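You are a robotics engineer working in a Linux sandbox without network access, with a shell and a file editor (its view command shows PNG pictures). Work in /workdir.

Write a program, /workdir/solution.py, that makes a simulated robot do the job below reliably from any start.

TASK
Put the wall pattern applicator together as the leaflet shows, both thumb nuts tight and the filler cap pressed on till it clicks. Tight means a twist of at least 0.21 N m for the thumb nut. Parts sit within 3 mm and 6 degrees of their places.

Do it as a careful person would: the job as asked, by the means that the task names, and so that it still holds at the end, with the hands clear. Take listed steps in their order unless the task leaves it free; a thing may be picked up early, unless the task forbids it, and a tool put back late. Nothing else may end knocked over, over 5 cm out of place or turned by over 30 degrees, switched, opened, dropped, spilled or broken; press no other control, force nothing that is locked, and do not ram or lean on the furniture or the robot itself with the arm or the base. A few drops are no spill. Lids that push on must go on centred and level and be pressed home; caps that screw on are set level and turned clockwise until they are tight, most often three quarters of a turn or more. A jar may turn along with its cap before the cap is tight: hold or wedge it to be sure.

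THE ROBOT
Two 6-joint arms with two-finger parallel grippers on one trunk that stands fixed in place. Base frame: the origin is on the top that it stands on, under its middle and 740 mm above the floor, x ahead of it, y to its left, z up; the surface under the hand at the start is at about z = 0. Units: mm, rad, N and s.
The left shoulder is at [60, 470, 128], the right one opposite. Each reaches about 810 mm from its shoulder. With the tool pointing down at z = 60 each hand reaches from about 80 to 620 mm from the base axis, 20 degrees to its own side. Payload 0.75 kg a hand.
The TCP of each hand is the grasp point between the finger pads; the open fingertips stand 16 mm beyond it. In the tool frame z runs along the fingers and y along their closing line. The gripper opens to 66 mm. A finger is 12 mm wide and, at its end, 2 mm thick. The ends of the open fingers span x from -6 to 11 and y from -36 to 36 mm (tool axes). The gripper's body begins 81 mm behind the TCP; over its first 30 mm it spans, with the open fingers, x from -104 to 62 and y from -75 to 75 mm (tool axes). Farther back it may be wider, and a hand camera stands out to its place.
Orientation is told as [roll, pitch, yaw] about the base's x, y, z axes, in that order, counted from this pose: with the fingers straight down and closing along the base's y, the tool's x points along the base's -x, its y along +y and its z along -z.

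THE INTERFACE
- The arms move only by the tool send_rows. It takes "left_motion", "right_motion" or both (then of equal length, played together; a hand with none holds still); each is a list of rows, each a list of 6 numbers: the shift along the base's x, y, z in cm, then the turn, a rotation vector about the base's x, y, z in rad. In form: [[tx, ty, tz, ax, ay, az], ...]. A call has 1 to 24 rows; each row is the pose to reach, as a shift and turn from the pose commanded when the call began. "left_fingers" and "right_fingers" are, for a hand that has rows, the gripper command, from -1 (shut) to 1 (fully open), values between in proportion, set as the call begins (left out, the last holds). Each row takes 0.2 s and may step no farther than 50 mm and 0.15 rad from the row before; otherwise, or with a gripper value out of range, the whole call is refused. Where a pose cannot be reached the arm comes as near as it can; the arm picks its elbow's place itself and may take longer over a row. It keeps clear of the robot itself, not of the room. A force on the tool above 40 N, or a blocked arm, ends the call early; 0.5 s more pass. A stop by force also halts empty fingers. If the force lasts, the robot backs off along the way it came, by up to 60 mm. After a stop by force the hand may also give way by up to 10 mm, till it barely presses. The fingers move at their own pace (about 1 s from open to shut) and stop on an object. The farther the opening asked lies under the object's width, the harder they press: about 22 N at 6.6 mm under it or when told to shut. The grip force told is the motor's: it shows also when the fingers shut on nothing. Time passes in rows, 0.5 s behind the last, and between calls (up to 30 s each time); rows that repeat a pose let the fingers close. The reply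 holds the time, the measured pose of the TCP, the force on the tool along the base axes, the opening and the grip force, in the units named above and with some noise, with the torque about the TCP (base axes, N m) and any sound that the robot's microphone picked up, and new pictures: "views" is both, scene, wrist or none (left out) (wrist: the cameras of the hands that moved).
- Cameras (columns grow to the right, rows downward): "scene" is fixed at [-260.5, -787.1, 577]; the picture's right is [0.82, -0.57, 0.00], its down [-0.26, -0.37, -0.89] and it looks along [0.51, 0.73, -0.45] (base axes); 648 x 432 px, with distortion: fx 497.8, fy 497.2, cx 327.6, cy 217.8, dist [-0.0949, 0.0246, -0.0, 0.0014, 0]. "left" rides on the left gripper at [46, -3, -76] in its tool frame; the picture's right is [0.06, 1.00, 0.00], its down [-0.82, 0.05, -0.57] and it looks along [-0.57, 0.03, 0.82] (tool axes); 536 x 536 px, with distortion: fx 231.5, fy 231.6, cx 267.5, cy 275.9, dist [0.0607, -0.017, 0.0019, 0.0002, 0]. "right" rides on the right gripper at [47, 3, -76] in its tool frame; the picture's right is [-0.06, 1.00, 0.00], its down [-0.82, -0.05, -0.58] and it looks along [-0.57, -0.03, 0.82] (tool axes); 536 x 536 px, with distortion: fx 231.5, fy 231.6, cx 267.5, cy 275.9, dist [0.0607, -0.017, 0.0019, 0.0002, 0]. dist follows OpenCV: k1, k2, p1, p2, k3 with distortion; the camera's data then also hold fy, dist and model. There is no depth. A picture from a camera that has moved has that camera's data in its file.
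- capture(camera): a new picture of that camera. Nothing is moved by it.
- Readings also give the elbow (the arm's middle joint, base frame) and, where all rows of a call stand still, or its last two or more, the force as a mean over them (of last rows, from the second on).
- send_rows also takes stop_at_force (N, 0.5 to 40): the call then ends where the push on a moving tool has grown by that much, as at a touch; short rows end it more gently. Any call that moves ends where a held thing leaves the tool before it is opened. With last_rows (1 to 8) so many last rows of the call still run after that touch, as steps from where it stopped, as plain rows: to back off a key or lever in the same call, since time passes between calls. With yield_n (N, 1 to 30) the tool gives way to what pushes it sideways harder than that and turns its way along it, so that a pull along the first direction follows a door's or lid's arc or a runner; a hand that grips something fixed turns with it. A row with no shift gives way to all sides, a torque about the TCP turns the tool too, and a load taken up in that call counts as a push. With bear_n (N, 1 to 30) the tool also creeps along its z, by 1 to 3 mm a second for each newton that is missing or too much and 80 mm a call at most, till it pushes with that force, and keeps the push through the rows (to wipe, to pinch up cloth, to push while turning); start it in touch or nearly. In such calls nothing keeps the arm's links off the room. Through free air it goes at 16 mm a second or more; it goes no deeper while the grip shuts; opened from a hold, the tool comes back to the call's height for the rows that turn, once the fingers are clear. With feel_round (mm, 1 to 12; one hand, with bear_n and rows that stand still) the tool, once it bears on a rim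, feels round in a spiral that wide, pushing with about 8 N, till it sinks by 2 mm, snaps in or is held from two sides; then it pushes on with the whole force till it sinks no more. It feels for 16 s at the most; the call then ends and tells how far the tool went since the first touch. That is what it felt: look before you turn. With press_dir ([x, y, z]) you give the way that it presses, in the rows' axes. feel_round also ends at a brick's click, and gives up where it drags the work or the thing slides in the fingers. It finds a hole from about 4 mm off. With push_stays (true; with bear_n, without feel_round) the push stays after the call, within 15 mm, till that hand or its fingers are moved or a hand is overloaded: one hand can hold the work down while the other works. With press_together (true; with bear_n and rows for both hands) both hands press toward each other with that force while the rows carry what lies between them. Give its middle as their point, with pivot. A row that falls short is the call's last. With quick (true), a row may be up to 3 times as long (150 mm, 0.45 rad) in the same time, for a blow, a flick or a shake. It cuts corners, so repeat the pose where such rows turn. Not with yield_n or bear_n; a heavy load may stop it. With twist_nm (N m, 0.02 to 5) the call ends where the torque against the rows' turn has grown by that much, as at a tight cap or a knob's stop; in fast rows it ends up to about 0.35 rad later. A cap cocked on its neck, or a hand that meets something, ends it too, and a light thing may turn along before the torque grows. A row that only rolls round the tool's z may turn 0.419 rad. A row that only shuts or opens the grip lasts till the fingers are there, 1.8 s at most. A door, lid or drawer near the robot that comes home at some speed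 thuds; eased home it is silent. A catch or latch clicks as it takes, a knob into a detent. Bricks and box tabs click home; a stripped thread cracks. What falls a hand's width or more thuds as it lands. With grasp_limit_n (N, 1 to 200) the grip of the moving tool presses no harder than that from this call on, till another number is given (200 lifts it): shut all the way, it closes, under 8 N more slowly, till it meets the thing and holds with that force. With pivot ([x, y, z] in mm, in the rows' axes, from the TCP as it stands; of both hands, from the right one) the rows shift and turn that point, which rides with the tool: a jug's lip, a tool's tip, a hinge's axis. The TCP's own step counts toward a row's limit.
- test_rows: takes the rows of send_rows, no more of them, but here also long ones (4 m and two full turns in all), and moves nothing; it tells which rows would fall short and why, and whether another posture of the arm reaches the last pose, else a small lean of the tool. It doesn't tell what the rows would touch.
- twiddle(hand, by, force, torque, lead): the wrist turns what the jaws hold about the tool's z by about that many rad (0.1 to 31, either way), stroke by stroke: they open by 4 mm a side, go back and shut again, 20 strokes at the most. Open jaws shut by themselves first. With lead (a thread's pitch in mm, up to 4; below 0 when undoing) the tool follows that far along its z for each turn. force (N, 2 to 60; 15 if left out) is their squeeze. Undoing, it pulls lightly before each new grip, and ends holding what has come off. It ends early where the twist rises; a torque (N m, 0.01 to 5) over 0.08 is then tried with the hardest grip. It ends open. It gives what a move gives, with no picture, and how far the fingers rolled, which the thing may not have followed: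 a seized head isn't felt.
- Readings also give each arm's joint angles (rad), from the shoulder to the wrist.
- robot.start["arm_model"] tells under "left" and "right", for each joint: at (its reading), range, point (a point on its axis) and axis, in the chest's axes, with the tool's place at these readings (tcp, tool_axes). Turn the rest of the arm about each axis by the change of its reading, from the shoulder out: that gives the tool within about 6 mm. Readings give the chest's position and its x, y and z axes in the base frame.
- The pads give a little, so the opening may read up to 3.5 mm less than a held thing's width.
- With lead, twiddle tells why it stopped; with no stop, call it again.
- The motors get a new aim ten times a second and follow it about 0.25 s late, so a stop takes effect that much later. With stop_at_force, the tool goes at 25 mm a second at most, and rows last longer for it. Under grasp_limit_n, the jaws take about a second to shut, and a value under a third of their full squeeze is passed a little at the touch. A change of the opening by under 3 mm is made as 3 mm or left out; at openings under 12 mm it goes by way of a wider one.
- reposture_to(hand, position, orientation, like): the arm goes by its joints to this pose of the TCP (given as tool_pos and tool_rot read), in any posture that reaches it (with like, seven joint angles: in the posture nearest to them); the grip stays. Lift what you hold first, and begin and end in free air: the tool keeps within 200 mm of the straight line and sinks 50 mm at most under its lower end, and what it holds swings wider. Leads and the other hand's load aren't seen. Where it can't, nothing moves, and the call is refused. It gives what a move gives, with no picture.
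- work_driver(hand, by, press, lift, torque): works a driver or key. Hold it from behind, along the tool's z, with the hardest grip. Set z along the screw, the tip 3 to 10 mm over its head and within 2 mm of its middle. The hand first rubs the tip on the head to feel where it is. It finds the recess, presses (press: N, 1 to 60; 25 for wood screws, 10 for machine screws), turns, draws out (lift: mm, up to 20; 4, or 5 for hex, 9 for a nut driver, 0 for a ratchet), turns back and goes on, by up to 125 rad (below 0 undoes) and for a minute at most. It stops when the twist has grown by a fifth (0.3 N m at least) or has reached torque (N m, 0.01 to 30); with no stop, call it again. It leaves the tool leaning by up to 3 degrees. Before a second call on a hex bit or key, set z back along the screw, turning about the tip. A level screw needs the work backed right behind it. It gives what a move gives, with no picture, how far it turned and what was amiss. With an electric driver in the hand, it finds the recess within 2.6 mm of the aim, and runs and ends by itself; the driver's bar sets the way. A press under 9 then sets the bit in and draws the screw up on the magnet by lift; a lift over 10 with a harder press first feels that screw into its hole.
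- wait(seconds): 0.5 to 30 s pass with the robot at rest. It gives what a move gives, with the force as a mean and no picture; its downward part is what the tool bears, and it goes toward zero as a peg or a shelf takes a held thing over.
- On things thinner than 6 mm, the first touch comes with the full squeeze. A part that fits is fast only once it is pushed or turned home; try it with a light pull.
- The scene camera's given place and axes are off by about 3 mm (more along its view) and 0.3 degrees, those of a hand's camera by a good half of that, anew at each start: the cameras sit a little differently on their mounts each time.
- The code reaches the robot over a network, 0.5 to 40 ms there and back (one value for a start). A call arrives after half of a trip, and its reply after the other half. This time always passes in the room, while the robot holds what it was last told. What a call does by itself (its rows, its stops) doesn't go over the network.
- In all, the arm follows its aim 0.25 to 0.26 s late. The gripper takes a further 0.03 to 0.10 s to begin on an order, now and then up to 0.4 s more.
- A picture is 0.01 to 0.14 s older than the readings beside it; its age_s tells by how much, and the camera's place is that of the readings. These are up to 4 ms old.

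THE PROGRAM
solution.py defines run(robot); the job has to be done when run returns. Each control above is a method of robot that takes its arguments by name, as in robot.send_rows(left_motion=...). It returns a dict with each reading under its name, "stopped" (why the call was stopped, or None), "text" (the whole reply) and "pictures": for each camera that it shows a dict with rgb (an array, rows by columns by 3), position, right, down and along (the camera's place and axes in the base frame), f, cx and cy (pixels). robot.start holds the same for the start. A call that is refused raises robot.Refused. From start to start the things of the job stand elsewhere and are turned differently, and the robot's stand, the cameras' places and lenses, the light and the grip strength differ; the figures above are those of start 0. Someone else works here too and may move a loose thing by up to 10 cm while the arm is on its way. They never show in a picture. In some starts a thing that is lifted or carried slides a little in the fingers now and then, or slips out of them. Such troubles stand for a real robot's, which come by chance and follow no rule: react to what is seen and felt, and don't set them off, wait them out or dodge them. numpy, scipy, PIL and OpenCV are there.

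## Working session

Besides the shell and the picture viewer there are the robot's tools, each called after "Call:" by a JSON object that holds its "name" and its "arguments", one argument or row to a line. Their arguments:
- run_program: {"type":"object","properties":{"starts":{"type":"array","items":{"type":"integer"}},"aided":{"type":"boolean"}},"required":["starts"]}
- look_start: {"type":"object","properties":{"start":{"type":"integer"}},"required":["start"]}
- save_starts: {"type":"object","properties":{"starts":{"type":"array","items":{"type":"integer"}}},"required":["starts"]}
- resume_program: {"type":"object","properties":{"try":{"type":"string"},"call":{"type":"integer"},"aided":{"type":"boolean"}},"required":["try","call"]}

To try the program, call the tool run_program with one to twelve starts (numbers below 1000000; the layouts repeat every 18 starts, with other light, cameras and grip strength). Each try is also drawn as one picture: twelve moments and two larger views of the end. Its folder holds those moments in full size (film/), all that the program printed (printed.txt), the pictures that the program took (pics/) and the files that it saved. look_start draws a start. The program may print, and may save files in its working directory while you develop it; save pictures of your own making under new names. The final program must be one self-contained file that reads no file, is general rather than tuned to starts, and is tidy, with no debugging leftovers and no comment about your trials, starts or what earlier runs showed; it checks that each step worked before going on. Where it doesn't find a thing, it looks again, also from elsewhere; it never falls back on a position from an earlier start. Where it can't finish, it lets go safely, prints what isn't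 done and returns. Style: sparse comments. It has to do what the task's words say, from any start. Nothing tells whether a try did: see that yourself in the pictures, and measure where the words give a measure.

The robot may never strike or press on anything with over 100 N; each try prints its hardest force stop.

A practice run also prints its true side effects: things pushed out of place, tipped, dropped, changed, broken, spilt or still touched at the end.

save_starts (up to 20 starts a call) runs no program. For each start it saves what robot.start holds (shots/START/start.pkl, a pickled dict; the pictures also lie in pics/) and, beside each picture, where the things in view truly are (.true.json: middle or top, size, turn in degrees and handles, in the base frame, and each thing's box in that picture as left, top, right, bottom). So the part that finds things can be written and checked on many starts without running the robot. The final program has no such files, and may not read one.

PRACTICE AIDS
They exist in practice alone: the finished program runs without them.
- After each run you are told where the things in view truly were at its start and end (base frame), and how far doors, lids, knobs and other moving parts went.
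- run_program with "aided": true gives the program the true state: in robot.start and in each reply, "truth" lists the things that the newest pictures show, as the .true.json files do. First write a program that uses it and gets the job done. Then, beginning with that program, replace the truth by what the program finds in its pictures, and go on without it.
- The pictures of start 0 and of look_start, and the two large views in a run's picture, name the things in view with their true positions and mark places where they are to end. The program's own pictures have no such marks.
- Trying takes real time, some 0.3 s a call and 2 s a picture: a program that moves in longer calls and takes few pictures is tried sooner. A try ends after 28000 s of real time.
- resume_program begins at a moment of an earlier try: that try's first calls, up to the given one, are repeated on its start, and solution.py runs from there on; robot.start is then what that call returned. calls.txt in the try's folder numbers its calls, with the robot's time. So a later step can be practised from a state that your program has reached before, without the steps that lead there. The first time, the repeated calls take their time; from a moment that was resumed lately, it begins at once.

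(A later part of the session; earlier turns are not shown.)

```bash
cd /workdir; cat lg.py; cat sh.py; cat p/6_find.py
```

```text
"""python3 lg.py run step [maxlines] [grep-out]"""
import sys,re
L=open(f'runs/{sys.argv[1]}/log.txt').read().split('\n');on=False;out=[]
for l in L:
    w=l.split()
    if len(w)>2 and w[1]=='STEP': on=w[2] in sys.argv[2].split(',')
    if on and not(len(sys.argv)>4 and len(w)>1 and w[1] in sys.argv[4].split(',')): out.append(re.sub(r'\[ ','[',re.sub(r' +',' ',l)).replace('; the commanded pose is now the measured one','')[:170])
print('\n'.join(out[:int(sys.argv[3]) if len(sys.argv)>3 else 60]))
"""show logged fits: python3 sh.py run n1 n2 ... [-c cols] [-r radius]"""
from rl import *
import src,sys
from src import *
KN={k.name:k.shape for k in vars(src).values() if isinstance(k,Kind)};KN['frame']=FRAME
class FA: pass
def mkview(calls,LOG,n):
    p=list(calls[n][2]['pictures'].values())[0];es=[e for e in LOG if e[0]==n]
    a=FA();a.q=np.zeros(6);a.width=es[0][6] if es else 66;T=es[0][4] if es else np.eye(4);a.tool=lambda q:T;a.mount=inv(T)@es[0][5] if es else np.eye(4)
    return View(a,p),es
def show(run,ns,r=130,cols=3,sz=600,gam=.7,plain=False,centre=None):
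    calls,(LOG,_)=load(run);ims=[]
    for n in ns:
        while calls[n][0]!='capture': n-=1
        v,es=mkview(calls,LOG,n);c=np.array([268,215.]);pts=[]
        for e in es:
            p=trace(v,KN[e[2]],e[7],())[1];pts.append(p)
            if e[2]!='frame' and len(p): c=(p.min(0)+p.max(0))/2
        if centre is not None: c=np.array(centre,float)
        sc=sz/(2*r);A=np.array([[sc,0,sz/2-c[0]*sc],[0,sc,sz/2-c[1]*sc]])
        im=cv2.warpAffine((255*(v.rgb[:,:,::-1]/255)**gam).astype('u1'),A,(sz,sz),flags=cv2.INTER_CUBIC)
        for p,col in zip(pts,[(0,0,255),(255,0,255),(255,255,0)]*5):
            for q in (p*sc+A[:,2]) if not plain else []: cv2.circle(im,tuple(np.round(q*16).astype(int)),18,col,-1,cv2.LINE_AA,4)
        ims.append(im)
    mont(ims,'v/a.png',cols,labels=[str(n) for n in ns])
if __name__=='__main__':
    import argparse;P=argparse.ArgumentParser();P.add_argument('run');P.add_argument('n',type=int,nargs='+');P.add_argument('-r',type=int,default=130);P.add_argument('-c',type=int,default=3);P.add_argument('-s',type=int,default=500);P.add_argument('-p',action='store_true')
    a=P.parse_args();show(a.run,a.n,a.r,a.c,a.s,plain=a.p)


# ---------------------------------------------------------------- finding things

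CELL = 3


class Overview:
    """The tints that some views show, as seen from straight above."""

    def __init__(self, views, centre=(360, 0), reach=(390, 640)):
        self.views, self.levels = views, {}
        spans = (np.arange(c - r, c + r, CELL) for c, r in zip(centre, reach))
        self.cells = np.stack(np.meshgrid(*spans, indexing="ij"), -1)

    def layer(self, tint, z):
        if z not in self.levels:
            grid = np.dstack([self.cells, np.full(self.cells.shape[:2], z)])
            total, weights = 0, 1e-9
            for view in self.views:
                pixels = view.pixels(grid)
                tints = view.tints_at(pixels)
                weight = view.sample(view.free, pixels) * (300 / norm(grid - view.eye, axis=-1)) ** 4
                weight *= 1 - 0.9 * tints[..., TINTS["green"]]
                total, weights = total + tints * weight[..., None], weights + weight
            self.levels[z] = (total / weights[..., None]).astype(np.float16)
        return self.levels[z][..., TINTS[tint]].astype(np.float32)

    def covered(self, things, z, margin=0):
        """The cells where the things reach above the level z."""
        mask = np.zeros(self.cells.shape[:2], np.uint8)
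        for shape, M in things:
            for corners in shape.bulks:
                corners = apply(M, corners)
                if corners[:, 2].max() > z:
                    cells = np.round((corners[:, :2] - self.cells[0, 0]) / CELL).astype(np.int32)
                    cv2.fillConvexPoly(mask, cv2.convexHull(cells[:, ::-1].copy()), 1)
        return cv2.dilate(mask, np.ones((2 * margin + 1,) * 2)) > 0

    def peaks(self, patch, lift, count, things):
        """Poses where the tint stands out in the patch's outline, off the things, with how well it does."""
        z = patch.level + lift
        layer, bare = self.layer(patch.tint, z), self.layer("bare", z)
        span = np.arange(-(patch.length // 2 // CELL) - 4, patch.length // 2 // CELL + 5) * CELL
        x, y = np.meshgrid(span, span, indexing="ij")
        yaws = np.arange(0, 180, 3) * DEG if patch.length > patch.width else [0]
        merits = []
        for a in yaws:
            along, across = x * math.cos(a) + y * math.sin(a), y * math.cos(a) - x * math.sin(a)
            out = np.maximum(abs(along) - patch.length / 2, abs(across) - patch.width / 2)
            out = out if len(yaws) > 1 else np.hypot(x, y) - patch.width / 2
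            inner, ring = out < -1, (out > 3) & (out < 10)
            merits.append(cv2.filter2D(layer, -1, inner / inner.sum() - ring / ring.sum())
                          * cv2.filter2D(0.5 + 0.5 * bare, -1, ring / ring.sum()))
        merit, yaw = np.max(merits, 0) * ~self.covered(things, lift + 9), np.argmax(merits, 0)
        tops = np.argwhere((merit >= cv2.dilate(merit, np.ones((9, 9)))) & (merit > 0.05))
        tops = sorted(map(tuple, tops), key=lambda top: -merit[top])[:count]
        return [(merit[top], shift(*self.cells[top], lift) @ turn(yaws[yaw[top]] * Z)) for top in tops]

    def clutter(self, things):
        """Whatever else stands on the table, as clouds of points."""
        clouds = []
        for z, top in (5, 8), (14, 18), (35, 38), (50, 60):
            mask = ((self.layer("bare", z) < 0.25) & ~self.covered(things, 0, 3 + z // 3)).astype(np.uint8)
            mask = cv2.morphologyEx(mask, cv2.MORPH_OPEN, np.ones((3, 3)))
            inside = cv2.erode(mask, np.ones((3, 3)))
            inside[::4, ::4] = 0
            clouds += [(*cell, top) for cell in self.cells[mask > inside]]
        clouds, shapes = np.array(clouds, float).reshape(-1, 3), []
        for tile in np.unique(clouds[:, :2] // 150, axis=0):
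            shapes.append(Shape(1))
            shapes[-1].cloud = clouds[(clouds[:, :2] // 150 == tile).all(1)]
        return shapes


def evidence(found):
    """How strongly a fit speaks for its pose; parts mostly stand upright."""
    return (found.score - 0.4) * math.sqrt(found.count) * (1.15 if found.pose[2, 2] > 0.95 else 1)


def nearest(shape, M, views, blinds):
    """The few views that show the shape best."""
    middle, outline = apply(M, shape.middle), apply(M, shape.cloud[::7])

    def worth(view):
        return (view.shows(outline) & ~hidden(blinds, view.eye, outline, 0)).mean() ** 3 / norm(view.eye - middle)

    return [view for view in sorted(views, key=worth)[-3:] if worth(view) > 1e-4]


def recognise(kind, guesses, views, blinds):
    """The guess that fits best in the nearest views, and how well; the views need not quite agree."""
    views = nearest(kind.shape, guesses[0], views, blinds)
    if not views:
        return 0, guesses[0]
    upright = [M for M in guesses if M[2, 2] > 0.95]
    trials = [[fit(kind.shape, search(kind.shape, [M], [view], 3, 1)[0], [view], [2, 2, 0.3, 0.01, 0.01, 0.08],
                   (2, 1.5), blinds, shift(*apply(M, kind.shape.middle))) for view in views]
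              for some in (upright, [M for M in guesses if M[2, 2] <= 0.95])
              for M in search(kind.shape, some, views, 15 if kind.long else 9, 1.5, 2, slack=2)]
    fits = max(trials, key=lambda fits: sum(map(evidence, fits)))
    return np.mean([found.score * found.count / (found.count + 5) for found in fits]), fits[-1].pose


def candidates(kind, count, overview, lifts, things, blinds):
    """Poses in which the overview may show things of that kind, each with its merit."""
    found = []
    for lift in lifts:
        for merit, M in overview.peaks(kind.patch, lift, 3 * count + 3, things):
            score, pose = recognise(kind, [M @ stance for stance in kind.stances], overview.views, blinds)
            found.append((score * min(1, 0.4 + 2 * merit) + 0.25 * merit - 0.05 * (lift not in kind.lifts), pose))
    return found


def tumbled(kind, M):
    """Poses of a part turned every way about its middle at M; a long one keeps about to that heading."""
    if kind.long:
        angles = itertools.product((-3, 0, 3), range(-28, 29, 4), range(0, {BAR: 180, WIPER: 360}.get(kind, 1), 20))
        turns = [turn(a * DEG * Z) @ turn(b * DEG * Y) @ turn(c * DEG * X) @ kind.lengthwise for a, b, c in angles]
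    else:
        turns = map(turn, Rotation.random(500 if kind.twins is ROUND else 1200, 1).as_rotvec())
    return [M @ R @ shift(*-kind.shape.middle) for R in turns]


def tinted(kind, M, views, blinds):
    """How much of what shows of a part at this pose has its tint."""
    points = apply(M, 0.25 * kind.shape.middle + 0.75 * kind.shape.cloud[::3])
    tints = np.concatenate([view.tints_at(view.pixels(points))[view.shows(points) & ~hidden(blinds, view.eye, points, 0)]
                            for view in views])
    return tints[:, TINTS[kind.patch.tint]].sum() / (len(tints) + 1)


def askew(kind, places, views, blinds):
    """Poses, each with its merit, in which the views may show a part lying anyhow at one of the places."""
    shape, found = kind.shape, []
    for M in places:
        if near := [view for view in nearest(shape, M, views, blinds) if norm(view.eye - M[:3, 3]) < 340]:
            guesses = search(shape, tumbled(kind, shift(z=0.7 * kind.patch.level) @ M), near, 12, 1.5, 6, slack=1)
            best = max((fit(shape, guess, near, [4, 4, 4, 0.2, 0.2, 0.2], (5, 3, 2, 1.5), blinds)
                        for guess in guesses), key=evidence)
            tint = min(1, 0.3 + 1.4 * tinted(kind, best.pose, near, blinds))
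            found.append((0.18 + tint * best.score * best.count / (best.count + 15), best.pose))
    return found


def measure(part, views, blinds):
    """The part's pose from close by, whichever way it lies."""
    kind, shape, middle = part.kind, part.shape, part.middle
    x, y, _ = (part.pose @ inv(kind.lengthwise))[:3, 0]
    foot = shift(*middle[:2], apply(part.pose, shape.cloud)[:, 2].min()) @ turn(math.atan2(y, x) * Z)
    swings = (-0.03, 0, 0.03) if kind.long else (-0.12, 0, 0.12)
    near = [shift(*middle + z * Z) @ turn(a * Z) @ shift(*-middle) @ part.pose for a in swings for z in range(-8, 9, 4)]
    far = [shift(z=z) @ foot @ stance for stance in kind.stances for z in (-3, 3, -foot[2, 3])[:2 + (foot[2, 3] > 6)]]

    def fitted(M, tilts=(0.005, 0.005), reaches=(4, 3, 2, 1.5)):
        return fit(shape, M, views, [4, 4, 4, *tilts, 0.2], reaches, blinds, placed(foot, apply(M, shape.middle)))

    def explained(found):
        sunk = min(0, apply(found.pose, shape.cloud)[:, 2].min())
        return ((found.score - (0.15 if kind is NUT else 0.4)) * found.count - sunk ** 2 / 8
                + 2 * found.pose[:3, 2] @ part.pose[:3, 2])

    guesses = search(shape, near, views, 14, 1) + search(shape, far, views, 14, 1, 4)
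    best = max(map(fitted, guesses), key=evidence)
    pivot = placed(foot, apply(best.pose, shape.middle))
    roll = 0.005 if kind is BAR and np.abs(best.pose[2, 1:3]).min() < 0.2 else 0.2
    tips = [0 * X, roll * X, -roll * X, *(s * (0.05 if kind.long else 0.2) * Y for s in (-1, 1))]
    tipped = [pivot @ turn(tip) @ inv(pivot) @ best.pose for tip in tips]
    perched = foot[2, 3] > 30 and not kind.long
    if perched:
        tipped += guesses[:2] + [M for z in (-6, 0, 6)
                                 for M in search(shape, tumbled(kind, shift(z=z) @ pivot), views, 10, 1, 6, slack=1)]
    if best.score < 0.6 and not kind.long:
        anyhow = [shift(*middle[:2], 1) @ kind.grounded(M) for M in tumbled(kind, foot)]
        tipped += search(shape, anyhow, views, 14, 1.5, 12)
    tipped = max((fitted(M, (roll, 0.2), (7, 5, 3, 2, 1.5)) for M in tipped), key=explained if perched else evidence)
    if (explained(tipped) > 1.1 * explained(best) if perched
            else evidence(tipped) > (1.5 if kind is WIPER else 1.12) * evidence(best) + 0.5 * (not kind.long)):
        best = tipped

    # end for end, a small part has much the same outline; the edges within it decide
    ends = [best.pose @ shift(z=2 * shape.middle[2] + z) @ turn(math.pi * X) for z in (0, 6, -6) if not kind.long]
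    ends = [found for found in (fitted(M, (0.02, 0.02)) for M in ends) if found.score > 0.45]
    return max([best, *ends], key=explained)
```

```bash
cd /workdir; cat p/7_job.py
```

```text
# ---------------------------------------------------------------- the job

STEPS = [*((BLOCK, shift(x, s * RAIL, 44)) for s in (1, -1) for x in (52, 0, -52)),
         (SPONGE, shift(0, 0, 60.5)), (PATTERN, shift(-52, 0, 60.5)), (SCOOP, shift(52, 0, 60.5)),
         (WIPER, shift(SLOT, 0, 40.5)),
         *((BAR, shift(0, s * RAIL, 70)) for s in (1, -1)),
         *((NUT, shift(STUD, s * RAIL, 80)) for s in (1, -1)),
         (CAP, shift(*NECK, TOP))]
SURVEY = [(-15, 260, 0), (35, 200, 0), (85, 240, 0), (88, 410, 0), (60, 400, 0), (52, 480, 25), (30, 480, 25),
          (25, 400, 0), (5, 440, 25)]
FRAME_VIEWS = [(330, 10, 0, 0), (250, 15, -18, -50), (240, 0, 10, -100), (260, 35, 0, -20),
               (250, 15, 18, 50), (240, 0, -10, 100), (240, 20, 0, 150)]
SEARCH_VIEWS = [(320, 0, 0, 0), (280, 10, -15, -70), (280, 10, 15, 70),
                (270, 20, 0, 20), (250, 0, -20, -120), (250, 0, 20, 120)]
SIDE_VIEWS = [(280, 25, 35, 45), (280, 40, 25, 60), (320, 30, 30, 45), (360, 30, 25, 45)]
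Move = namedtuple("Move", "cost arm hold end")


def rest_pose(arm):
    return around_shoulder(arm, -25, 210, 300)


def misfits(kind):
    """Poses, in its seat's axes, of a wiper that is off lengthwise: one end lies on the frame, the other hangs."""
    ways = [(off, 4.3) for off in (1, 4.5, 8)] + list(itertools.product((11, 16), (5, 9, 13)))
    return [shift(0, s * RAIL, kind.entry) @ turn(s * pitch * DEG * X) @ shift(y=s * (off - RAIL))
            for s in (-1, 1) for off, pitch in ways if kind is WIPER]


class Job:
    def __init__(self, robot):
        self.arms = [Arm(robot, side) for side in SIDE]
        self.parts = [Part(kind) for kind, _ in STEPS] + [Part(STAND)]
        self.frame, self.clutter, self.goal = None, [], (None, None)
        self.decoys = {}  # for each tint, where other things have it
        self.letdowns = []  # where a kind of part seemed to be and was not
        self.snags = []  # the arms' goals when something went wrong
        self.daring = 0  # by how many mm the hand may now come closer to other things

    def known(self, *but):
        return [part for part in self.parts if part.known and part not in but]

    def holder(self, part):
        """The thing that the part may stand in."""
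        return self.parts[-1] if part.kind is WIPER else None

    def work(self, *but):
        parts = [(part.shape, part.pose) for part in self.known(*but)]
        return [(FRAME, self.frame), (SURROUNDINGS, self.frame), *parts]

    def things(self, *but):
        return ROBOT + self.work(*but) + [(shape, np.eye(4)) for shape in self.clutter]

    def blinds(self, *but):
        """The solids that may hide something: the frame and the known parts, but for those named."""
        things = [(part.shape, part.pose) for part in self.known(*but)] + [(FRAME, self.frame)] * (FRAME not in but)
        return [solid for shape, M in things for solid in moved(shape.solids, M)]

    # ---- getting to know the place

    def survey(self, arm):
        views = []
        for azimuth, radius, tilt in SURVEY:
            arm.swing(arm.solve(around_shoulder(arm, azimuth, radius, 300, tilt)), opening=66)
            views.append(arm.look())
        arm.swing(arm.solve(rest_pose(arm)))
        return views

    def prepare(self):
        for arm in self.arms:
            for radius in 350, 420, 280:
                if arm.q[2] < 0.9:
                    arm.reposture(arm.solve(around_shoulder(arm, arm.q[0] / DEG, radius, 280)))
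            arm.swing(arm.solve(rest_pose(arm)), opening=66)
        survey, closer = [], []
        for arm in self.arms:
            survey += self.survey(arm)
            find_mount(arm, survey[-len(SURVEY):])
        for view in survey:
            view.update()
        rough = frame_outline(survey)
        if rough is None:
            raise Trouble("the frame is not to be seen")
        guesses = [rough @ turn(k * math.pi / 2 * Z) @ shift(-26) for k in range(4)]
        for arm in self.arms:
            for distance, tilt, lean, spin in FRAME_VIEWS:
                q = viewpoint(arm, rough[:3, 3] + TOP * Z, distance, tilt, lean, spin)
                if q is not None:
                    arm.swing(q)
                    closer.append(arm.look())
                    seen = sight_frame(closer[-1], guesses, len(arm.sightings) < 3)
                    if seen is not None:
                        self.frame = calibrate(self.arms, seen if self.frame is None else self.frame)
                        guesses = [self.frame]
            arm.swing(arm.solve(rest_pose(arm)))
            arm.parked = True
            if len(arm.sightings) < 3:
                raise Trouble("the frame is not recognised")
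        for view in survey:
            view.update()
            if view.shows(apply(self.frame, FRAME.points)).mean() > 0.5:
                sight_frame(view, guesses, False)
        self.frame = calibrate(self.arms, self.frame)
        for view in survey + closer:
            view.update()
        self.take_stock(Overview(survey + closer))

    def take_stock(self, overview):
        for kind in SPONGE, PATTERN, SCOOP, STAND, WIPER, BAR, CAP, NUT, BLOCK:
            parts = [part for part in self.parts if part.kind is kind]
            self.assign(parts, self.proposals(parts, overview, kind.lifts), 0.62)
        self.clutter = overview.clutter(self.things())
        elsewhere = ~overview.covered([(part.shape, part.pose) for part in self.known()], 0, 3)
        self.decoys = {tint: overview.cells[(overview.layer(tint, 14) > 0.4) & elsewhere] for tint in TINTS}

    def proposals(self, parts, overview, lifts, berths=()):
        """Poses, each with its merit, in which the overview may show these parts of one kind."""
        kind, stand = parts[0].kind, self.holder(parts[0])
        blinds = self.blinds(*(part for part in self.parts if not part.seated))
        found = candidates(kind, len(parts), overview, lifts, self.things(), blinds)
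        if kind is STAND:
            full = candidates(FULL_STAND, 1, overview, lifts, self.things(), blinds)
            found += [(merit + 0.25, pose) for merit, pose in full]
        if stand and stand.known and (parts[0].last is None or apart(parts[0].last, stand.pose)[0] < 150):
            berths = [*berths, stand.pose @ shift(z=5.5) @ kind.rests[0]]
            blinds += moved(stand.shape.solids, stand.pose)
        berthed = [recognise(kind, [M], overview.views, blinds) for M in berths]
        return found + [(score + 0.15, pose) for score, pose in berthed]

    def assign(self, missing, found, least):
        """Gives the missing parts the likeliest poses that no known part explains."""
        for merit, pose in sorted(found, key=lambda pair: -pair[0]):
            if missing and merit > least:
                part = missing[0]
                if not any(map(Part(part.kind, pose).meets, self.known(self.holder(part)))):
                    part.pose, part.known, missing = pose, True, missing[1:]
                    part.last = pose if part.last is None else part.last
                    trace_log("found", part.kind.name, merit, part.middle, pose[2, :3], truth_near(part.middle))
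                    for shape in self.clutter:
                        shape.cloud = shape.cloud[norm(shape.cloud - part.middle, axis=1) > part.shape.radius + 12]

    def spot(self, part, overview, least):
        """Picks out a lost part, in a pose in which it could lie and where nothing like it was before."""
        kind, work = part.kind, self.work(self.holder(part))
        seats = [self.frame @ seat @ M for other, seat in STEPS for M in (np.eye(4), *misfits(kind))
                 if other is kind and part.last is not None and apart(self.frame @ seat, part.last)[0] < 100]

        def rated(merit, pose, sunk=8):
            trial = Part(kind, pose)
            borne = trial.could_rest(work, sunk) or any(apart(seat, pose)[0] < 8 for seat in seats)
            decoy = norm(self.decoys[kind.patch.tint] - trial.middle[:2], axis=1).min(initial=np.inf) < 8
            letdowns = sum(other is kind and apart(M, pose)[0] < 20 for other, M in self.letdowns)
            return merit - 0.35 * (not borne) - 0.2 * decoy - 0.1 * letdowns, pose

        found = [rated(*pair) for pair in self.proposals([part], overview, {*kind.lifts, 10, 24, 45, 60, 80}, seats)]
        self.assign([part], found, 0.82)
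        if not part.known:
            above = overview if kind.long else Overview(overview.views, apply(self.frame, 26 * X)[:2], (160, 160))
            peaks = [peak for lift in range(0, 91, 9) for peak in above.peaks(kind.patch, lift, 6, self.things())]
            places = [M for _, M in sorted(peaks, key=lambda peak: -peak[0])
                      if kind.long or Part(kind, M).could_rest(work)][:14]
            if kind is NUT:  # between the rollers its tint does not stand out
                places += [self.frame @ shift(x, y, 76) for x in (-26, 26) for y in range(-80, 81, 20)]
            found += [rated(merit, pose, 8 if kind.long else 3.5)
                      for merit, pose in askew(kind, places, overview.views, self.blinds()) if merit > 0.68]
            self.assign([part], found, least)

    def seek(self, part):
        """Looks for a part round where it last was, then all over the table."""
        views = []
        if part.last is not None:
            point = part.last[:3, 3] * [1, 1, 0]
            arm = min(self.arms, key=lambda arm: norm(point - shoulder(arm.side)))
            for angles in np.roll(SEARCH_VIEWS, 3 * (len(self.snags) // 2), 0):
                q = viewpoint(arm, point, *angles)
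                if len(views) < 3 and q is not None and room(arm.tool(q), 66, self.things()) > 20:
                    with suppress(Trouble):
                        self.travel(arm, arm.tool(q), opening=66)
                        views.append(arm.look())
            if views:
                self.spot(part, Overview(views, point[:2], (240, 240)), 0.68)
        if not part.known:
            for arm in self.arms:
                self.park(arm)
            views += [view for arm in self.arms for view in self.survey(arm)]
            self.spot(part, Overview(views), 0.55 - 0.03 * self.daring)
        if not part.known:
            raise Trouble("it is nowhere to be seen")

    # ---- moving about

    def aloft(self, arm, tool, height):
        """Poses within reach above this one, with hand and load at that height; the nearest first."""
        points = [*finger_corners(arm.width), PALM_CORNERS]
        if arm.load:
            points.append(apply(arm.held, arm.load.shape.cloud))
        M = shift(z=max(0, height - apply(tool, np.concatenate(points))[:, 2].min())) @ tool
        azimuth = heading(arm, tool[:3, 3])
        shifts = [shift(*turn((azimuth + a * DEG) * Z)[:3, 0] * back) for back in (10, 20, 35, 60, 90, 130)
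                  for a in (180, 0, 120, -120)]
        return itertools.islice((S @ M for S in (np.eye(4), *shifts) if arm.reaches(S @ M, 0.05)), 8)

    def gap(self, arm, tool, things):
        """How far the hand and its load stay from the things, up to 15 mm."""
        least = min(15, room(tool, arm.width, things))
        if arm.load:
            points = apply(tool @ arm.held, arm.load.shape.cloud[::5])
            least = min(least, *(clearance(shape.solids, apply(inv(M), points))
                                 for shape, M in things if shape is not GUARD))
        return least

    def route(self, arm, goal):
        """Joint vectors that lead straight to a near goal, or else up, across and down to it."""
        things = self.things(arm.load) + [(OTHER_HAND, other.tool()) for other in self.arms if other is not arm]
        start, dice = arm.tool(), np.random.default_rng(len(self.snags))

        def clear(path, *ends):
            least = min(self.gap(arm, M, things) for M in ends)
            return all(self.gap(arm, arm.tool(q), things) > min(least, 0.7 * least) - 0.5 - self.daring for q in path)

        def straight(a, b):
            try:
                path = arm.straight(a, b)
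            except Trouble:
                return None
            return path if clear(arm.straight(a, b, 12), a, b) else None

        distance, angle = apart(start, goal)
        if distance < 110 and angle < 0.6 and not arm.load and (direct := straight(start, goal)):
            return direct
        for height in 108, 150, 210, 280:
            rise = next((path for up in self.aloft(arm, start, height) if (path := straight(start, up))), None)
            over = next((over for over in self.aloft(arm, goal, height) if straight(over, goal)), None)
            if rise is None or over is None:
                continue
            first, last = rise[-1], arm.solve(over, 0.07)
            vias = first + dice.random((40, 6)) * (last - first)
            vias[:, :3] += dice.normal([0, -0.2, 0.1], 0.2, (40, 3))
            vias = sorted((via for via in vias.clip(LOW, HIGH) if ordinary(arm.side, via)),
                          key=lambda via: norm(via - first) + norm(via - last))
            for via in None, *vias:
                across = arm.arc(first, last) if via is None else arm.arc(first, via)[:-2] + arm.arc(via, last)
                lowest = min(arm.tool(q)[2, 3] for q in across)
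                if lowest > min(arm.tool(first)[2, 3], over[2, 3]) - 20 and clear(across, arm.tool(first), over):
                    return rise[:-2] + across[:-1] + arm.straight(over, goal)
        raise Trouble("there is no clear way")

    def park(self, arm):
        if not arm.parked:
            arm.follow(self.route(arm, rest_pose(arm)))
            arm.parked = True

    def travel(self, arm, goal, **options):
        for other in self.arms:
            if other is not arm and not other.load:
                self.park(other)
        path = self.route(arm, goal)
        arm.parked = False
        arm.follow(path, **options)

    # ---- planning

    def effort(self, arm, tool):
        """The arm's strain at this pose, and more where something like it went wrong before."""
        cost = strain(arm, tool)
        near = [M for other, M in self.snags if other is arm and cost is not None and apart(tool, M)[0] < 40]
        return cost and cost + sum(1.0 * (apart(tool, M)[1] < 0.15) + 0.6 * (abs(tool[:3, 1] @ M[:3, 1]) > 0.95)
                                   for M in near)

    def moves(self, choice, ends):
        """Every way of either arm to use one of these holds at one of these poses, easiest first."""
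        tools = [(hold, end, end @ hold.pose) for hold in choice for end in ends]
        found = [Move(cost + hold.cost, arm, hold, end) for hold, end, tool in tools if workable(tool)
                 for arm in self.arms if (cost := self.effort(arm, tool)) is not None]
        return sorted(found, key=lambda move: move.cost)

    def roomy(self, part, move, seated=False):
        tool, things = move.end @ move.hold.pose, self.things(part)
        if seated:
            return passable(shift(z=part.kind.loose) @ tool, move.hold.width + 3, things, 0, 0.5)
        return passable(tool, move.hold.width + 8, things, table_under(part, move.end), 1 - self.daring)

    def takes(self, part):
        """The moves that could pick the part up; an arm that is already there keeps its way."""
        found = []
        for move in self.moves(part.kind.holds, [part.pose]):
            distance, angle = apart(move.arm.tool(), part.pose @ move.hold.pose)
            found.append(move._replace(cost=move.cost + min(0.5, distance / 1000 + angle)))
        return sorted(found, key=lambda move: move.cost)

    def straight_in(self, part, takes, puts, limit):
        """The easiest move that both picks the part up and seats it, or None."""
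        take = {(move.arm, id(move.hold)): move for move in takes}
        pairs = [(take[put.arm, id(put.hold)], put) for put in puts if (put.arm, id(put.hold)) in take]
        blocked = set()
        for first, put in sorted(pairs, key=lambda pair: pair[0].cost + pair[1].cost):
            if first.cost + put.cost - put.hold.cost < limit and id(put.hold) not in blocked:
                if not self.roomy(part, first):
                    blocked.add(id(put.hold))
                elif self.roomy(part, put, True):
                    return put
        return None

    def some(self, part, moves, count, seated=False):
        return list(itertools.islice((move for move in moves if self.roomy(part, move, seated)), count))

    def places(self, part, rest):
        """Places and turns for the part, lying so, on free table well within both arms' reach."""
        doubtful = [(kind.shape, M) for kind, M in self.letdowns]
        cloud = np.concatenate([apply(M, shape.cloud) for shape, M in self.things(part) + doubtful])
        taken, outline = KDTree(cloud[cloud[:, 2] < 120, :2]), apply(rest, part.shape.cloud[::3])
        grid, spots, found = itertools.product(range(80, 460, 20), range(-340, 341, 20)), [], []
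        for spot in sorted(grid, key=lambda spot: math.dist(spot, (190, 0))):
            if len(spots) < 16 and math.hypot(*spot) > 145 and all(math.dist(spot, other) > 35 for other in spots):
                turned = (shift(*spot) @ turn(yaw * DEG * Z) for yaw in range(0, 360, 30))
                free = [M for M in turned if taken.query(apply(M, outline)[:, :2])[0].min() > 20]
                spots += [spot] * bool(free)
                found += free
        return found

    def relay(self, part, takes, puts):
        """The move to a free place from which the part is easier to seat, turning it upright on the way."""
        def usable(hold, M):
            tool = M @ hold.pose
            return workable(tool) and room(tool, hold.width + 8, [], table_under(part, M)) > 1

        def landed(move):
            return min((landing @ twin for twin in part.kind.twins), key=lambda M: round((M @ move.hold.pose)[2, 2], 3))

        for rest, landing in part.kind.landings:
            level = rest[2, 2]
            if level < part.pose[2, 2] - 0.5:
                break
            firsts = self.some(part, (move for move in takes if usable(move.hold, landed(move))), 10)
            if not firsts:
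                continue
            firsts = [move._replace(end=landed(move)) for move in firsts]
            seconds = [move._replace(end=rest) for move in self.some(part, puts, 6, True)] if level > 0.5 else [
                Move(hold.cost, arm, hold, rest) for hold in part.kind.holds if usable(hold, rest)
                and any(usable(hold, M) for other, M in part.kind.landings if other[2, 2] > level + 0.5)
                for arm in self.arms][:12]
            options = []
            for place in self.places(part, rest):
                both = [[move._replace(cost=move.cost + cost, end=place @ move.end) for move in moves
                         if (cost := self.effort(move.arm, place @ move.end @ move.hold.pose)) is not None]
                        for moves in (firsts, seconds)]
                if all(both):
                    options.append([min(moves, key=lambda move: move.cost) for moves in both])
            for pair in sorted(options, key=lambda pair: pair[0].cost + pair[1].cost):
                if all(self.roomy(part, move) and room(move.end @ move.hold.pose, 66, ROBOT, -np.inf) > 25
                       for move in pair):
                    return pair[0]
        return None

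    def meeting(self, part, takes, puts):
        """The moves of the two arms that pass the wiper from one to the other."""
        takes, puts, options = self.some(part, takes, 8), self.some(part, puts, None, True), []
        pairs = [(take.cost + put.cost - min(gap, 45) / 15, take, put) for take in takes for put in puts
                 if take.arm is not put.arm
                 and (gap := room(take.hold.pose, 66, [(OTHER_HAND, put.hold.pose)], -np.inf)) > 20]
        for x, y, yaw, roll in itertools.product((220, 300), (-100, 0, 100), range(0, 360, 20), (-45, 45)):
            pose, known = shift(x, y, 190) @ turn(yaw * DEG * Z) @ turn(roll * DEG * Y), {}
            for cost, *pair in pairs:
                for move in pair:
                    if id(move) not in known:
                        known[id(move)] = self.effort(move.arm, pose @ move.hold.pose)
                costs = [known[id(move)] for move in pair]
                if None not in costs:
                    options.append((cost + sum(costs) + 2 * max(costs), pose, *pair))
        for _, pose, take, put in sorted(options, key=lambda option: option[0]):
            if all(room(pose @ move.hold.pose @ shift(z=-back), 66, self.things(part)) > 30
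                   for move in (take, put) for back in (0, 90)):
                return take._replace(end=pose), put
        return None, None

    def plan(self, part, puts, relays):
        """The next move with the part, and the move that seats it if that can follow without setting it down."""
        takes = self.takes(part)
        easy = [move for move in takes if relays or move.cost - move.hold.cost < 3]
        move = put = self.straight_in(part, easy, puts, 5.5)
        if move is None and part.kind is not WIPER and relays < 5:
            move = self.relay(part, takes, puts)
        if move is None:
            move = put = self.straight_in(part, takes, puts, 12)
        if move is None and part.kind is WIPER:
            return self.meeting(part, takes, puts)
        return move, put

    def overlook(self, part):
        """An arm and a pose of its tool from which to have a closer look at the part."""
        tools = [(arm, placed(outward(heading(arm, part.middle), tilt * DEG), part.middle + 15 * Z))
                 for arm in self.arms for tilt in (-30, 0, 25, 50)]
        tools = [(cost + 3 * (room(tool, 66, ROBOT, -np.inf) < 5), arm, tool) for arm, tool in tools
                 if (cost := self.effort(arm, tool)) is not None]
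        if not tools:
            self.doubt(part)
            raise Trouble("it is out of reach")
        return min(tools, key=lambda option: option[0])[1:]
```

```bash
cd /workdir; grep -n -E "DROP|TROUBLE|found|STEP| last |gripped| down " runs/043_start4002/log.txt | awk '/STEP 9/{f=1} f' | cut -c1-190 | sed 's/  */ /g' | head -70
```

```text
237:562 STEP 9 wiper t 1090.70
240:568 last [0.69 0.79] [-0. -0.03 -0.3 ] [ 552.74 -176.65 -1.25] paint wiper [578.0, -166.0, 5.0] yaw 103.0 tilt 81
242:582 down 7.02 17.31 63.50
243:584 gripped 43.90 0.00 [ 1.42 1.62 -6.84 -0.03 0.01 -0.02] [4.6 1.3 1.1]
244:586 DROP wiper [388.22 -87.19 191.6 ]
245:587 TROUBLE wiper dropped for the test
246:596 found wiper 0.91 [ 410.09 -121.07 17.04] [ 0.86 0. -0.51] paint wiper [413.0, -118.0, 17.0] yaw -177.0 tilt 120
249:601 last [0.76 0.61] [-0.16 -0.25 0.18] [413.28 -99.69 22.13] paint wiper [413.0, -118.0, 17.0] yaw -177.0 tilt 120
251:611 down 12.53 19.72 53.80
252:613 gripped 0.00 0.00 [ 1.99 0.75 -13.2 -0.01 -0.01 -0.01] [ 0.4 1. -0.3]
253:614 TROUBLE wiper the grip missed
254:626 found wiper 0.73 [ 430.56 -107.52 -0.51] [ 0.97 0.01 -0.26] None
257:630 last [0.48 0.73] [-0.02 -0.15 0.99] [415.31 -91.68 19.16] paint wiper [412.0, -114.0, 18.0] yaw -169.0 tilt 127
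259:644 down -2.84 20.18 62.30
260:646 gripped 41.00 0.00 [ 0.74 3.19 2.25 -0. 0. 0. ] [0.5 0.1 0.3]
261:647 TROUBLE wiper the grip missed
262:660 found wiper 0.73 [ 434.62 -106.68 -0.95] [ 0.97 0.01 -0.25] None
265:664 last [0.55 0.7 ] [-0.06 -0.09 0.6 ] [412.64 -92.28 19.16] paint wiper [412.0, -114.0, 18.0] yaw -169.0 tilt 127
268:669 last [0.64 0.5 ] [-0.02 0.04 -0.03] [404.1 -95.04 2.56] paint wiper [412.0, -114.0, 18.0] yaw -169.0 tilt 127
271:674 last [0.46 0.72] [ 0. -0.16 -1.13] [403.43 -95.01 2.06] paint wiper [412.0, -114.0, 18.0] yaw -169.0 tilt 127
273:689 down 2.72 17.68 61.00
274:691 gripped 11.00 0.00 [-0.22 0.11 -3.42 0.01 0.01 -0. ] [ 0.4 -0.4 -0.2]
275:692 TROUBLE wiper the grip missed
276:743 found wiper 0.64 [257.5 647.18 4.62] [0.99 0. 0.14] None
279:748 last [0.47 0.31] [-1.14 -0.04 -0.38] [264.44 626.77 -14.08] None
280:748 TROUBLE wiper it is not where it was
281:799 found wiper 0.62 [303.87 646.98 4.62] [0.99 0. 0.14] None
284:804 last [0.39 0.32] [-1.18 -0.01 -0.27] [310.43 627.04 -13.76] None
285:804 TROUBLE wiper it is not where it was
286:858 found wiper 0.64 [404.82 647.23 4.62] [0.99 0. 0.14] None
289:862 last [0.59 0.42] [-0.01 -0.33 -0.01] [409.75 634.28 36.84] None
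290:862 TROUBLE wiper it is not where it was
291:915 found wiper 0.59 [352.58 646.7 4.62] [0.99 0. 0.14] None
294:919 last [0.59 0.35] [ 0.06 -0.12 -0.07] [365.97 632.56 27.36] None
295:919 TROUBLE wiper it is not where it was
296:969 found wiper 0.54 [266.4 647.21 4.62] [0.99 0. 0.14] None
299:974 last [0.39 0.23] [-0. 0.01 -0. ] [263.39 627.4 -13.92] None
300:974 TROUBLE wiper it is not where it was
301:1025 found wiper 0.51 [439.8 647.05 4.62] [0.99 0. 0.14] None
304:1030 last [0.26 0.34] [ 0.03 0.08 -0.08] [445.3 626.82 7.06] None
305:1030 TROUBLE wiper it is not where it was
306:1084 found wiper 0.59 [404.2 646.79 4.61] [0.99 0. 0.14] None
309:1088 last [0.29 0.34] [-0.01 -0.05 0.03] [402.67 629.65 10.67] None
310:1088 TROUBLE wiper it is not where it was
311:1141 found wiper 0.45 [352.41 646.66 4.62] [0.99 0. 0.14] None
314:1145 last [0.3 0.35] [-0. 0. 0.02] [359.76 630.09 10.97] None
315:1145 TROUBLE wiper it is not where it was
317:1147 STEP 10 keeper bar t 2457.00
320:1152 last [0.67 0.95] [-0.01 -0.03 0.12] [ 93.03 121.68 -0.74] None
322:1159 down -0.36 0.50 35.70
323:1160 gripped 19.20 0.00 [-0.09 -0.62 0.56 -0. 0. 0. ] [ 0.9 -0.1 6. ]
333:1178 STEP 11 keeper bar t 2511.80
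336:1184 last [0.76 1. ] [ 0.02 -0.1 -0.4 ] [ 68.98 -208.13 -0.04] None
338:1191 down 0.43 0.70 35.70
339:1192 gripped 19.20 0.00 [ 0.15 -0.29 0.51 0. -0. -0.02] [-0.4 1.5 4.2]
349:1209 STEP 12 thumb nut t 2570.20
352:1213 last [0.95 0.92] [-0.11 -0.01 -0. ] [ 327.97 -176.21 1.35] None
354:1220 down -0.02 1.00 44.10
355:1221 gripped 27.00 0.00 [-0.2 0.23 0.34 0. 0. 0. ] [-0.2 -0.7 3.9]
361:1239 last [0.91 0.82] [0.08 0. 0.3 ] [121.44 101.86 0.1 ] None
363:1246 down 0.97 0.30 44.10
364:1247 gripped 27.00 0.00 [-0.47 -0.73 -0.66 -0. -0. -0. ] [0.6 0.8 4.9]
382:1298 STEP 13 thumb nut t 2766.10
385:1303 last [0.86 0.92] [ 0.11 -0.1 0.09] [ 359.73 -443.67 0.25] None
387:1310 down -0.67 1.80 44.10
388:1311 gripped 26.20 0.00 [ 0.81 -0.03 1.19 -0. 0. -0. ] [1.2 0.8 5.2]
408:1378 STEP 14 filler cap t 2971.80
411:1382 last [1. 0.9] [-0.02 -0.09 0.12] [107.96 -11.92 -1.16] None
413:1389 down 1.19 0.50 44.10
414:1390 gripped 26.80 0.00 [ 0.77 0.98 -1.17 -0.01 0. -0.01] [-1. -0.8 3.2]
```

```bash
cd /workdir; grep -n -E "DROP|TROUBLE|found|STEP| last |gripped| down " runs/043_start4007/log.txt | awk '/STEP 9/{f=1} /STEP 10/{f=0} f' | cut -c1-190 | sed 's/  */ /g' | head -50
```

```text
219:517 STEP 9 wiper t 1010.60
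222:524 last [0.55 0.88] [-0.08 0.11 -0.37] [ 410.01 -158.64 6. ] paint wiper [411.0, -160.0, 28.0] yaw -90.0 tilt 2
224:531 down 0.55 1.90 27.70
225:532 gripped 11.20 0.00 [ 0.77 1.09 0.73 -0.01 -0. 0. ] [-1.1 -0.1 1.3]
226:534 DROP wiper [403.69 13.79 133.85]
227:535 TROUBLE wiper dropped for the test
228:547 found wiper 0.89 [432.16 -12.1 16.29] [ 0.87 0.03 -0.5 ] paint wiper [434.0, -12.0, 18.0] yaw -171.0 tilt 117
231:554 last [0.7 0.54] [ 0.16 -0.25 -0.85] [429.38 9.39 30.15] paint wiper [434.0, -12.0, 18.0] yaw -171.0 tilt 117
233:564 down 9.18 20.60 54.10
234:566 gripped 0.00 0.00 [ 5.55 2.06 -10.07 0.01 0.01 0.01] [2. 1.2 0.2]
235:567 TROUBLE wiper the grip missed
236:581 found wiper 0.98 [428.58 208.24 66.7 ] [ 0.62 0.13 -0.77] None
239:586 last [0.53 0.45] [ 0.33 -0.01 0.07] [434.03 227.64 86.5 ] None
240:586 TROUBLE wiper it is not where it was
241:597 found wiper 0.84 [427.36 224.64 65.78] [ 0.63 0.05 -0.78] None
244:602 last [0.57 0.51] [ 0.23 -0.11 0.1 ] [424.17 230.7 68.54] None
245:602 TROUBLE wiper it is not where it was
246:651 TROUBLE wiper it is nowhere to be seen
247:699 found wiper 0.46 [ 303. -336.14 14.61] [ 0.99 -0. 0.14] None
250:703 last [0.17 0.15] [-0.02 -0.1 -0.01] [ 296.67 -376.29 5.11] None
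251:703 TROUBLE wiper it is not where it was
252:715 found wiper 0.77 [428.4 220.69 65.86] [ 0.63 0.09 -0.77] None
255:720 last [0.33 0.51] [-0.02 0.01 -0. ] [449.06 217.91 3.51] None
256:720 TROUBLE wiper it is not where it was
257:772 found wiper 0.44 [ 308.61 -199.59 14.62] [0.99 0. 0.14] None
260:776 last [0.24 0.23] [-0.13 0.05 -0.22] [ 327.39 -217.85 -3.37] None
261:776 TROUBLE wiper it is not where it was
262:827 found wiper 0.44 [ 563.86 -622.14 4.62] [ 0.99 -0. 0.14] None
265:832 last [0.19 0.31] [-0.01 -0. -0.07] [ 554.14 -617.93 37.14] None
266:832 TROUBLE wiper it is not where it was
267:883 TROUBLE wiper it is nowhere to be seen
268:892 found wiper 0.69 [429.32 207.75 65.6 ] [ 0.62 0.03 -0.78] None
271:897 last [0.45 0.54] [0.39 0.06 0.29] [436.31 222.29 81.65] None
272:897 TROUBLE wiper it is not where it was
273:948 TROUBLE wiper it is nowhere to be seen
```

```bash
cd /workdir; python3 sh.py 043_start4002 600 601 629 630 668 669 -r 268 -s 500 -c 3 2>&1 | tail -3; cp v/a.png v/b.png; python3 sh.py 043_start4007 553 554 580 585 586 602 -r 268 -s 500 -c 3 2>&1 | tail -3; cat p/3_parts.py
```

```text
# ---------------------------------------------------------------- the kit

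TOP = 56  # the frame's top above the table
RAIL = 107  # pockets and studs lie this far to each side
STUD, PIN, SLOT, NECK = -26, 26, 86, (120, -50)


def frame_shape():
    shape = Shape(4)
    for s in -1, 1:
        shape.box((-88, s * 96, 0), (140, s * 118, TOP))
        shape.line((-88, s * 118, TOP), (140, s * 118, TOP))
        shape.line((-88, s * 96, TOP), (83, s * 96, TOP))
        shape.line((-88, s * 96, TOP), (-88, s * 118, TOP))
        for x in -88, 140:
            shape.line((x, s * 118, 28), (x, s * 118, TOP))
        for x in -52, 0, 52:
            shape.rectangle(x - 10.4, x + 10.4, s * RAIL - 7.4, s * RAIL + 7.4, TOP, 2)
        for x in SLOT - 2, SLOT + 2:
            shape.line((x, s * 96, TOP), (x, s * RAIL, TOP), 2)
        shape.line((SLOT - 2, s * RAIL, TOP), (SLOT + 2, s * RAIL, TOP), 2)
        shape.barrel((STUD, s * RAIL, TOP), 3, 34)
        shape.barrel((PIN, s * RAIL, TOP), 3, 28)
    shape.box((96, -96, 0), (140, 96, TOP))
    shape.line((96, -96, TOP), (96, 96, TOP))
    shape.line((140, -118, TOP), (140, 118, TOP))
    shape.box((-88, -96, 0), (-83, 96, 42))
    for x in -88, -83:
        shape.line((x, -96, 42), (x, 96, 42))
    shape.barrel((*NECK, TOP), 10, 8, 3)
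    for radius in 10, 6.5:
        shape.circle((*NECK, TOP + 8), radius, 24)
    shape.barrel((140, 0, 40), 15, 94, axis=0)
    return shape


def block_shape():
    shape = Shape(1.6)
    half = [(10, 0), (10, 26), (7.3, 26), (4.3, 22), (4.3, 12.5)]
    profile = half + [(-x, z) for x, z in half[::-1]]
    for y in -7, 7:
        shape.outline([(x, y, z) for x, z in profile])
    for x, z in profile:
        if z != 22:
            shape.line((x, -7, z), (x, 7, z))
    shape.box((-10, -7, 0), (10, 7, 12.5))
    for s in -1, 1:
        shape.box((s * 10, -7, 0), (s * 4.3, 7, 22))
        shape.box((s * 10, -7, 0), (s * 7.3, 7, 26))
    return shape


def roller_shape(radius, end):
    shape = Shape(4)
    shape.barrel((0, 4 - end, 0), radius, 2 * end - 8, 20, axis=1)
    shape.barrel((0, -end, 0), 24.8, 2 * end, axis=1)
    for s in -1, 1:
        shape.circle((0, s * end, 0), 24.8, 40, axis=1)
        shape.barrel((0, s * 83 - 8, 0), 9.9, 16, 8, axis=1)
        shape.circle((0, s * 75, 0), 9.9, 16, axis=1)
        shape.circle((0, s * 95, 0), 6.2, 12, axis=1)
        shape.barrel((0, s * 105.5 - 10.5, 0), 3.8, 21, 4, axis=1)
    return shape


def wiper_shape():
    shape = Shape(5)
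    shape.box((-1.5, -106, 0), (1.5, 106, 33), drawn=True)
    shape.box((-6, -69, 33), (6, 69, 45), drawn=True)
    return shape


def stand_shape(full):
    shape = Shape(4)
    shape.box((-118, -14, 0), (118, 14, 20), drawn=True)
    if full:
        shape.box((-106, -1.5, 5.5), (106, 1.5, 38.5), drawn=True)
        shape.box((-69, -6, 38.5), (69, 6, 50.5), drawn=True)
    return shape


def bar_shape():
    shape = Shape(3)
    shape.box((-68, -10, 0), (68, 10, 10), drawn=True)
    for x, z in itertools.product((STUD, PIN), (0, 10)):
        shape.circle((x, 0, z), 3.5, 16)
    return shape


def nut_shape():
    shape = Shape(2)
    shape.barrel((0, 0, 6), 14.1, 10, 4)
    shape.barrel((0, 0, 0), 7, 6, 2)
    for z, radius, n in (6, 14.1, 30), (16, 14.1, 30), (16, 3, 14), (0, 3, 14), (0, 7, 20), (6, 7, 20):
        shape.circle((0, 0, z), radius, n)
    return shape


def cap_shape():
    shape = Shape(2)
    shape.barrel((0, 0, 0), 14.1, 14, 4)
    shape.barrel((0, 0, 0), 12.2, 16)
    shape.fillets.append((14.05, 16, 1.8))
    for radius in 10.3, 14.05:
        shape.circle((0, 0, 0), radius, 40)
    return shape


FRAME = frame_shape()
```

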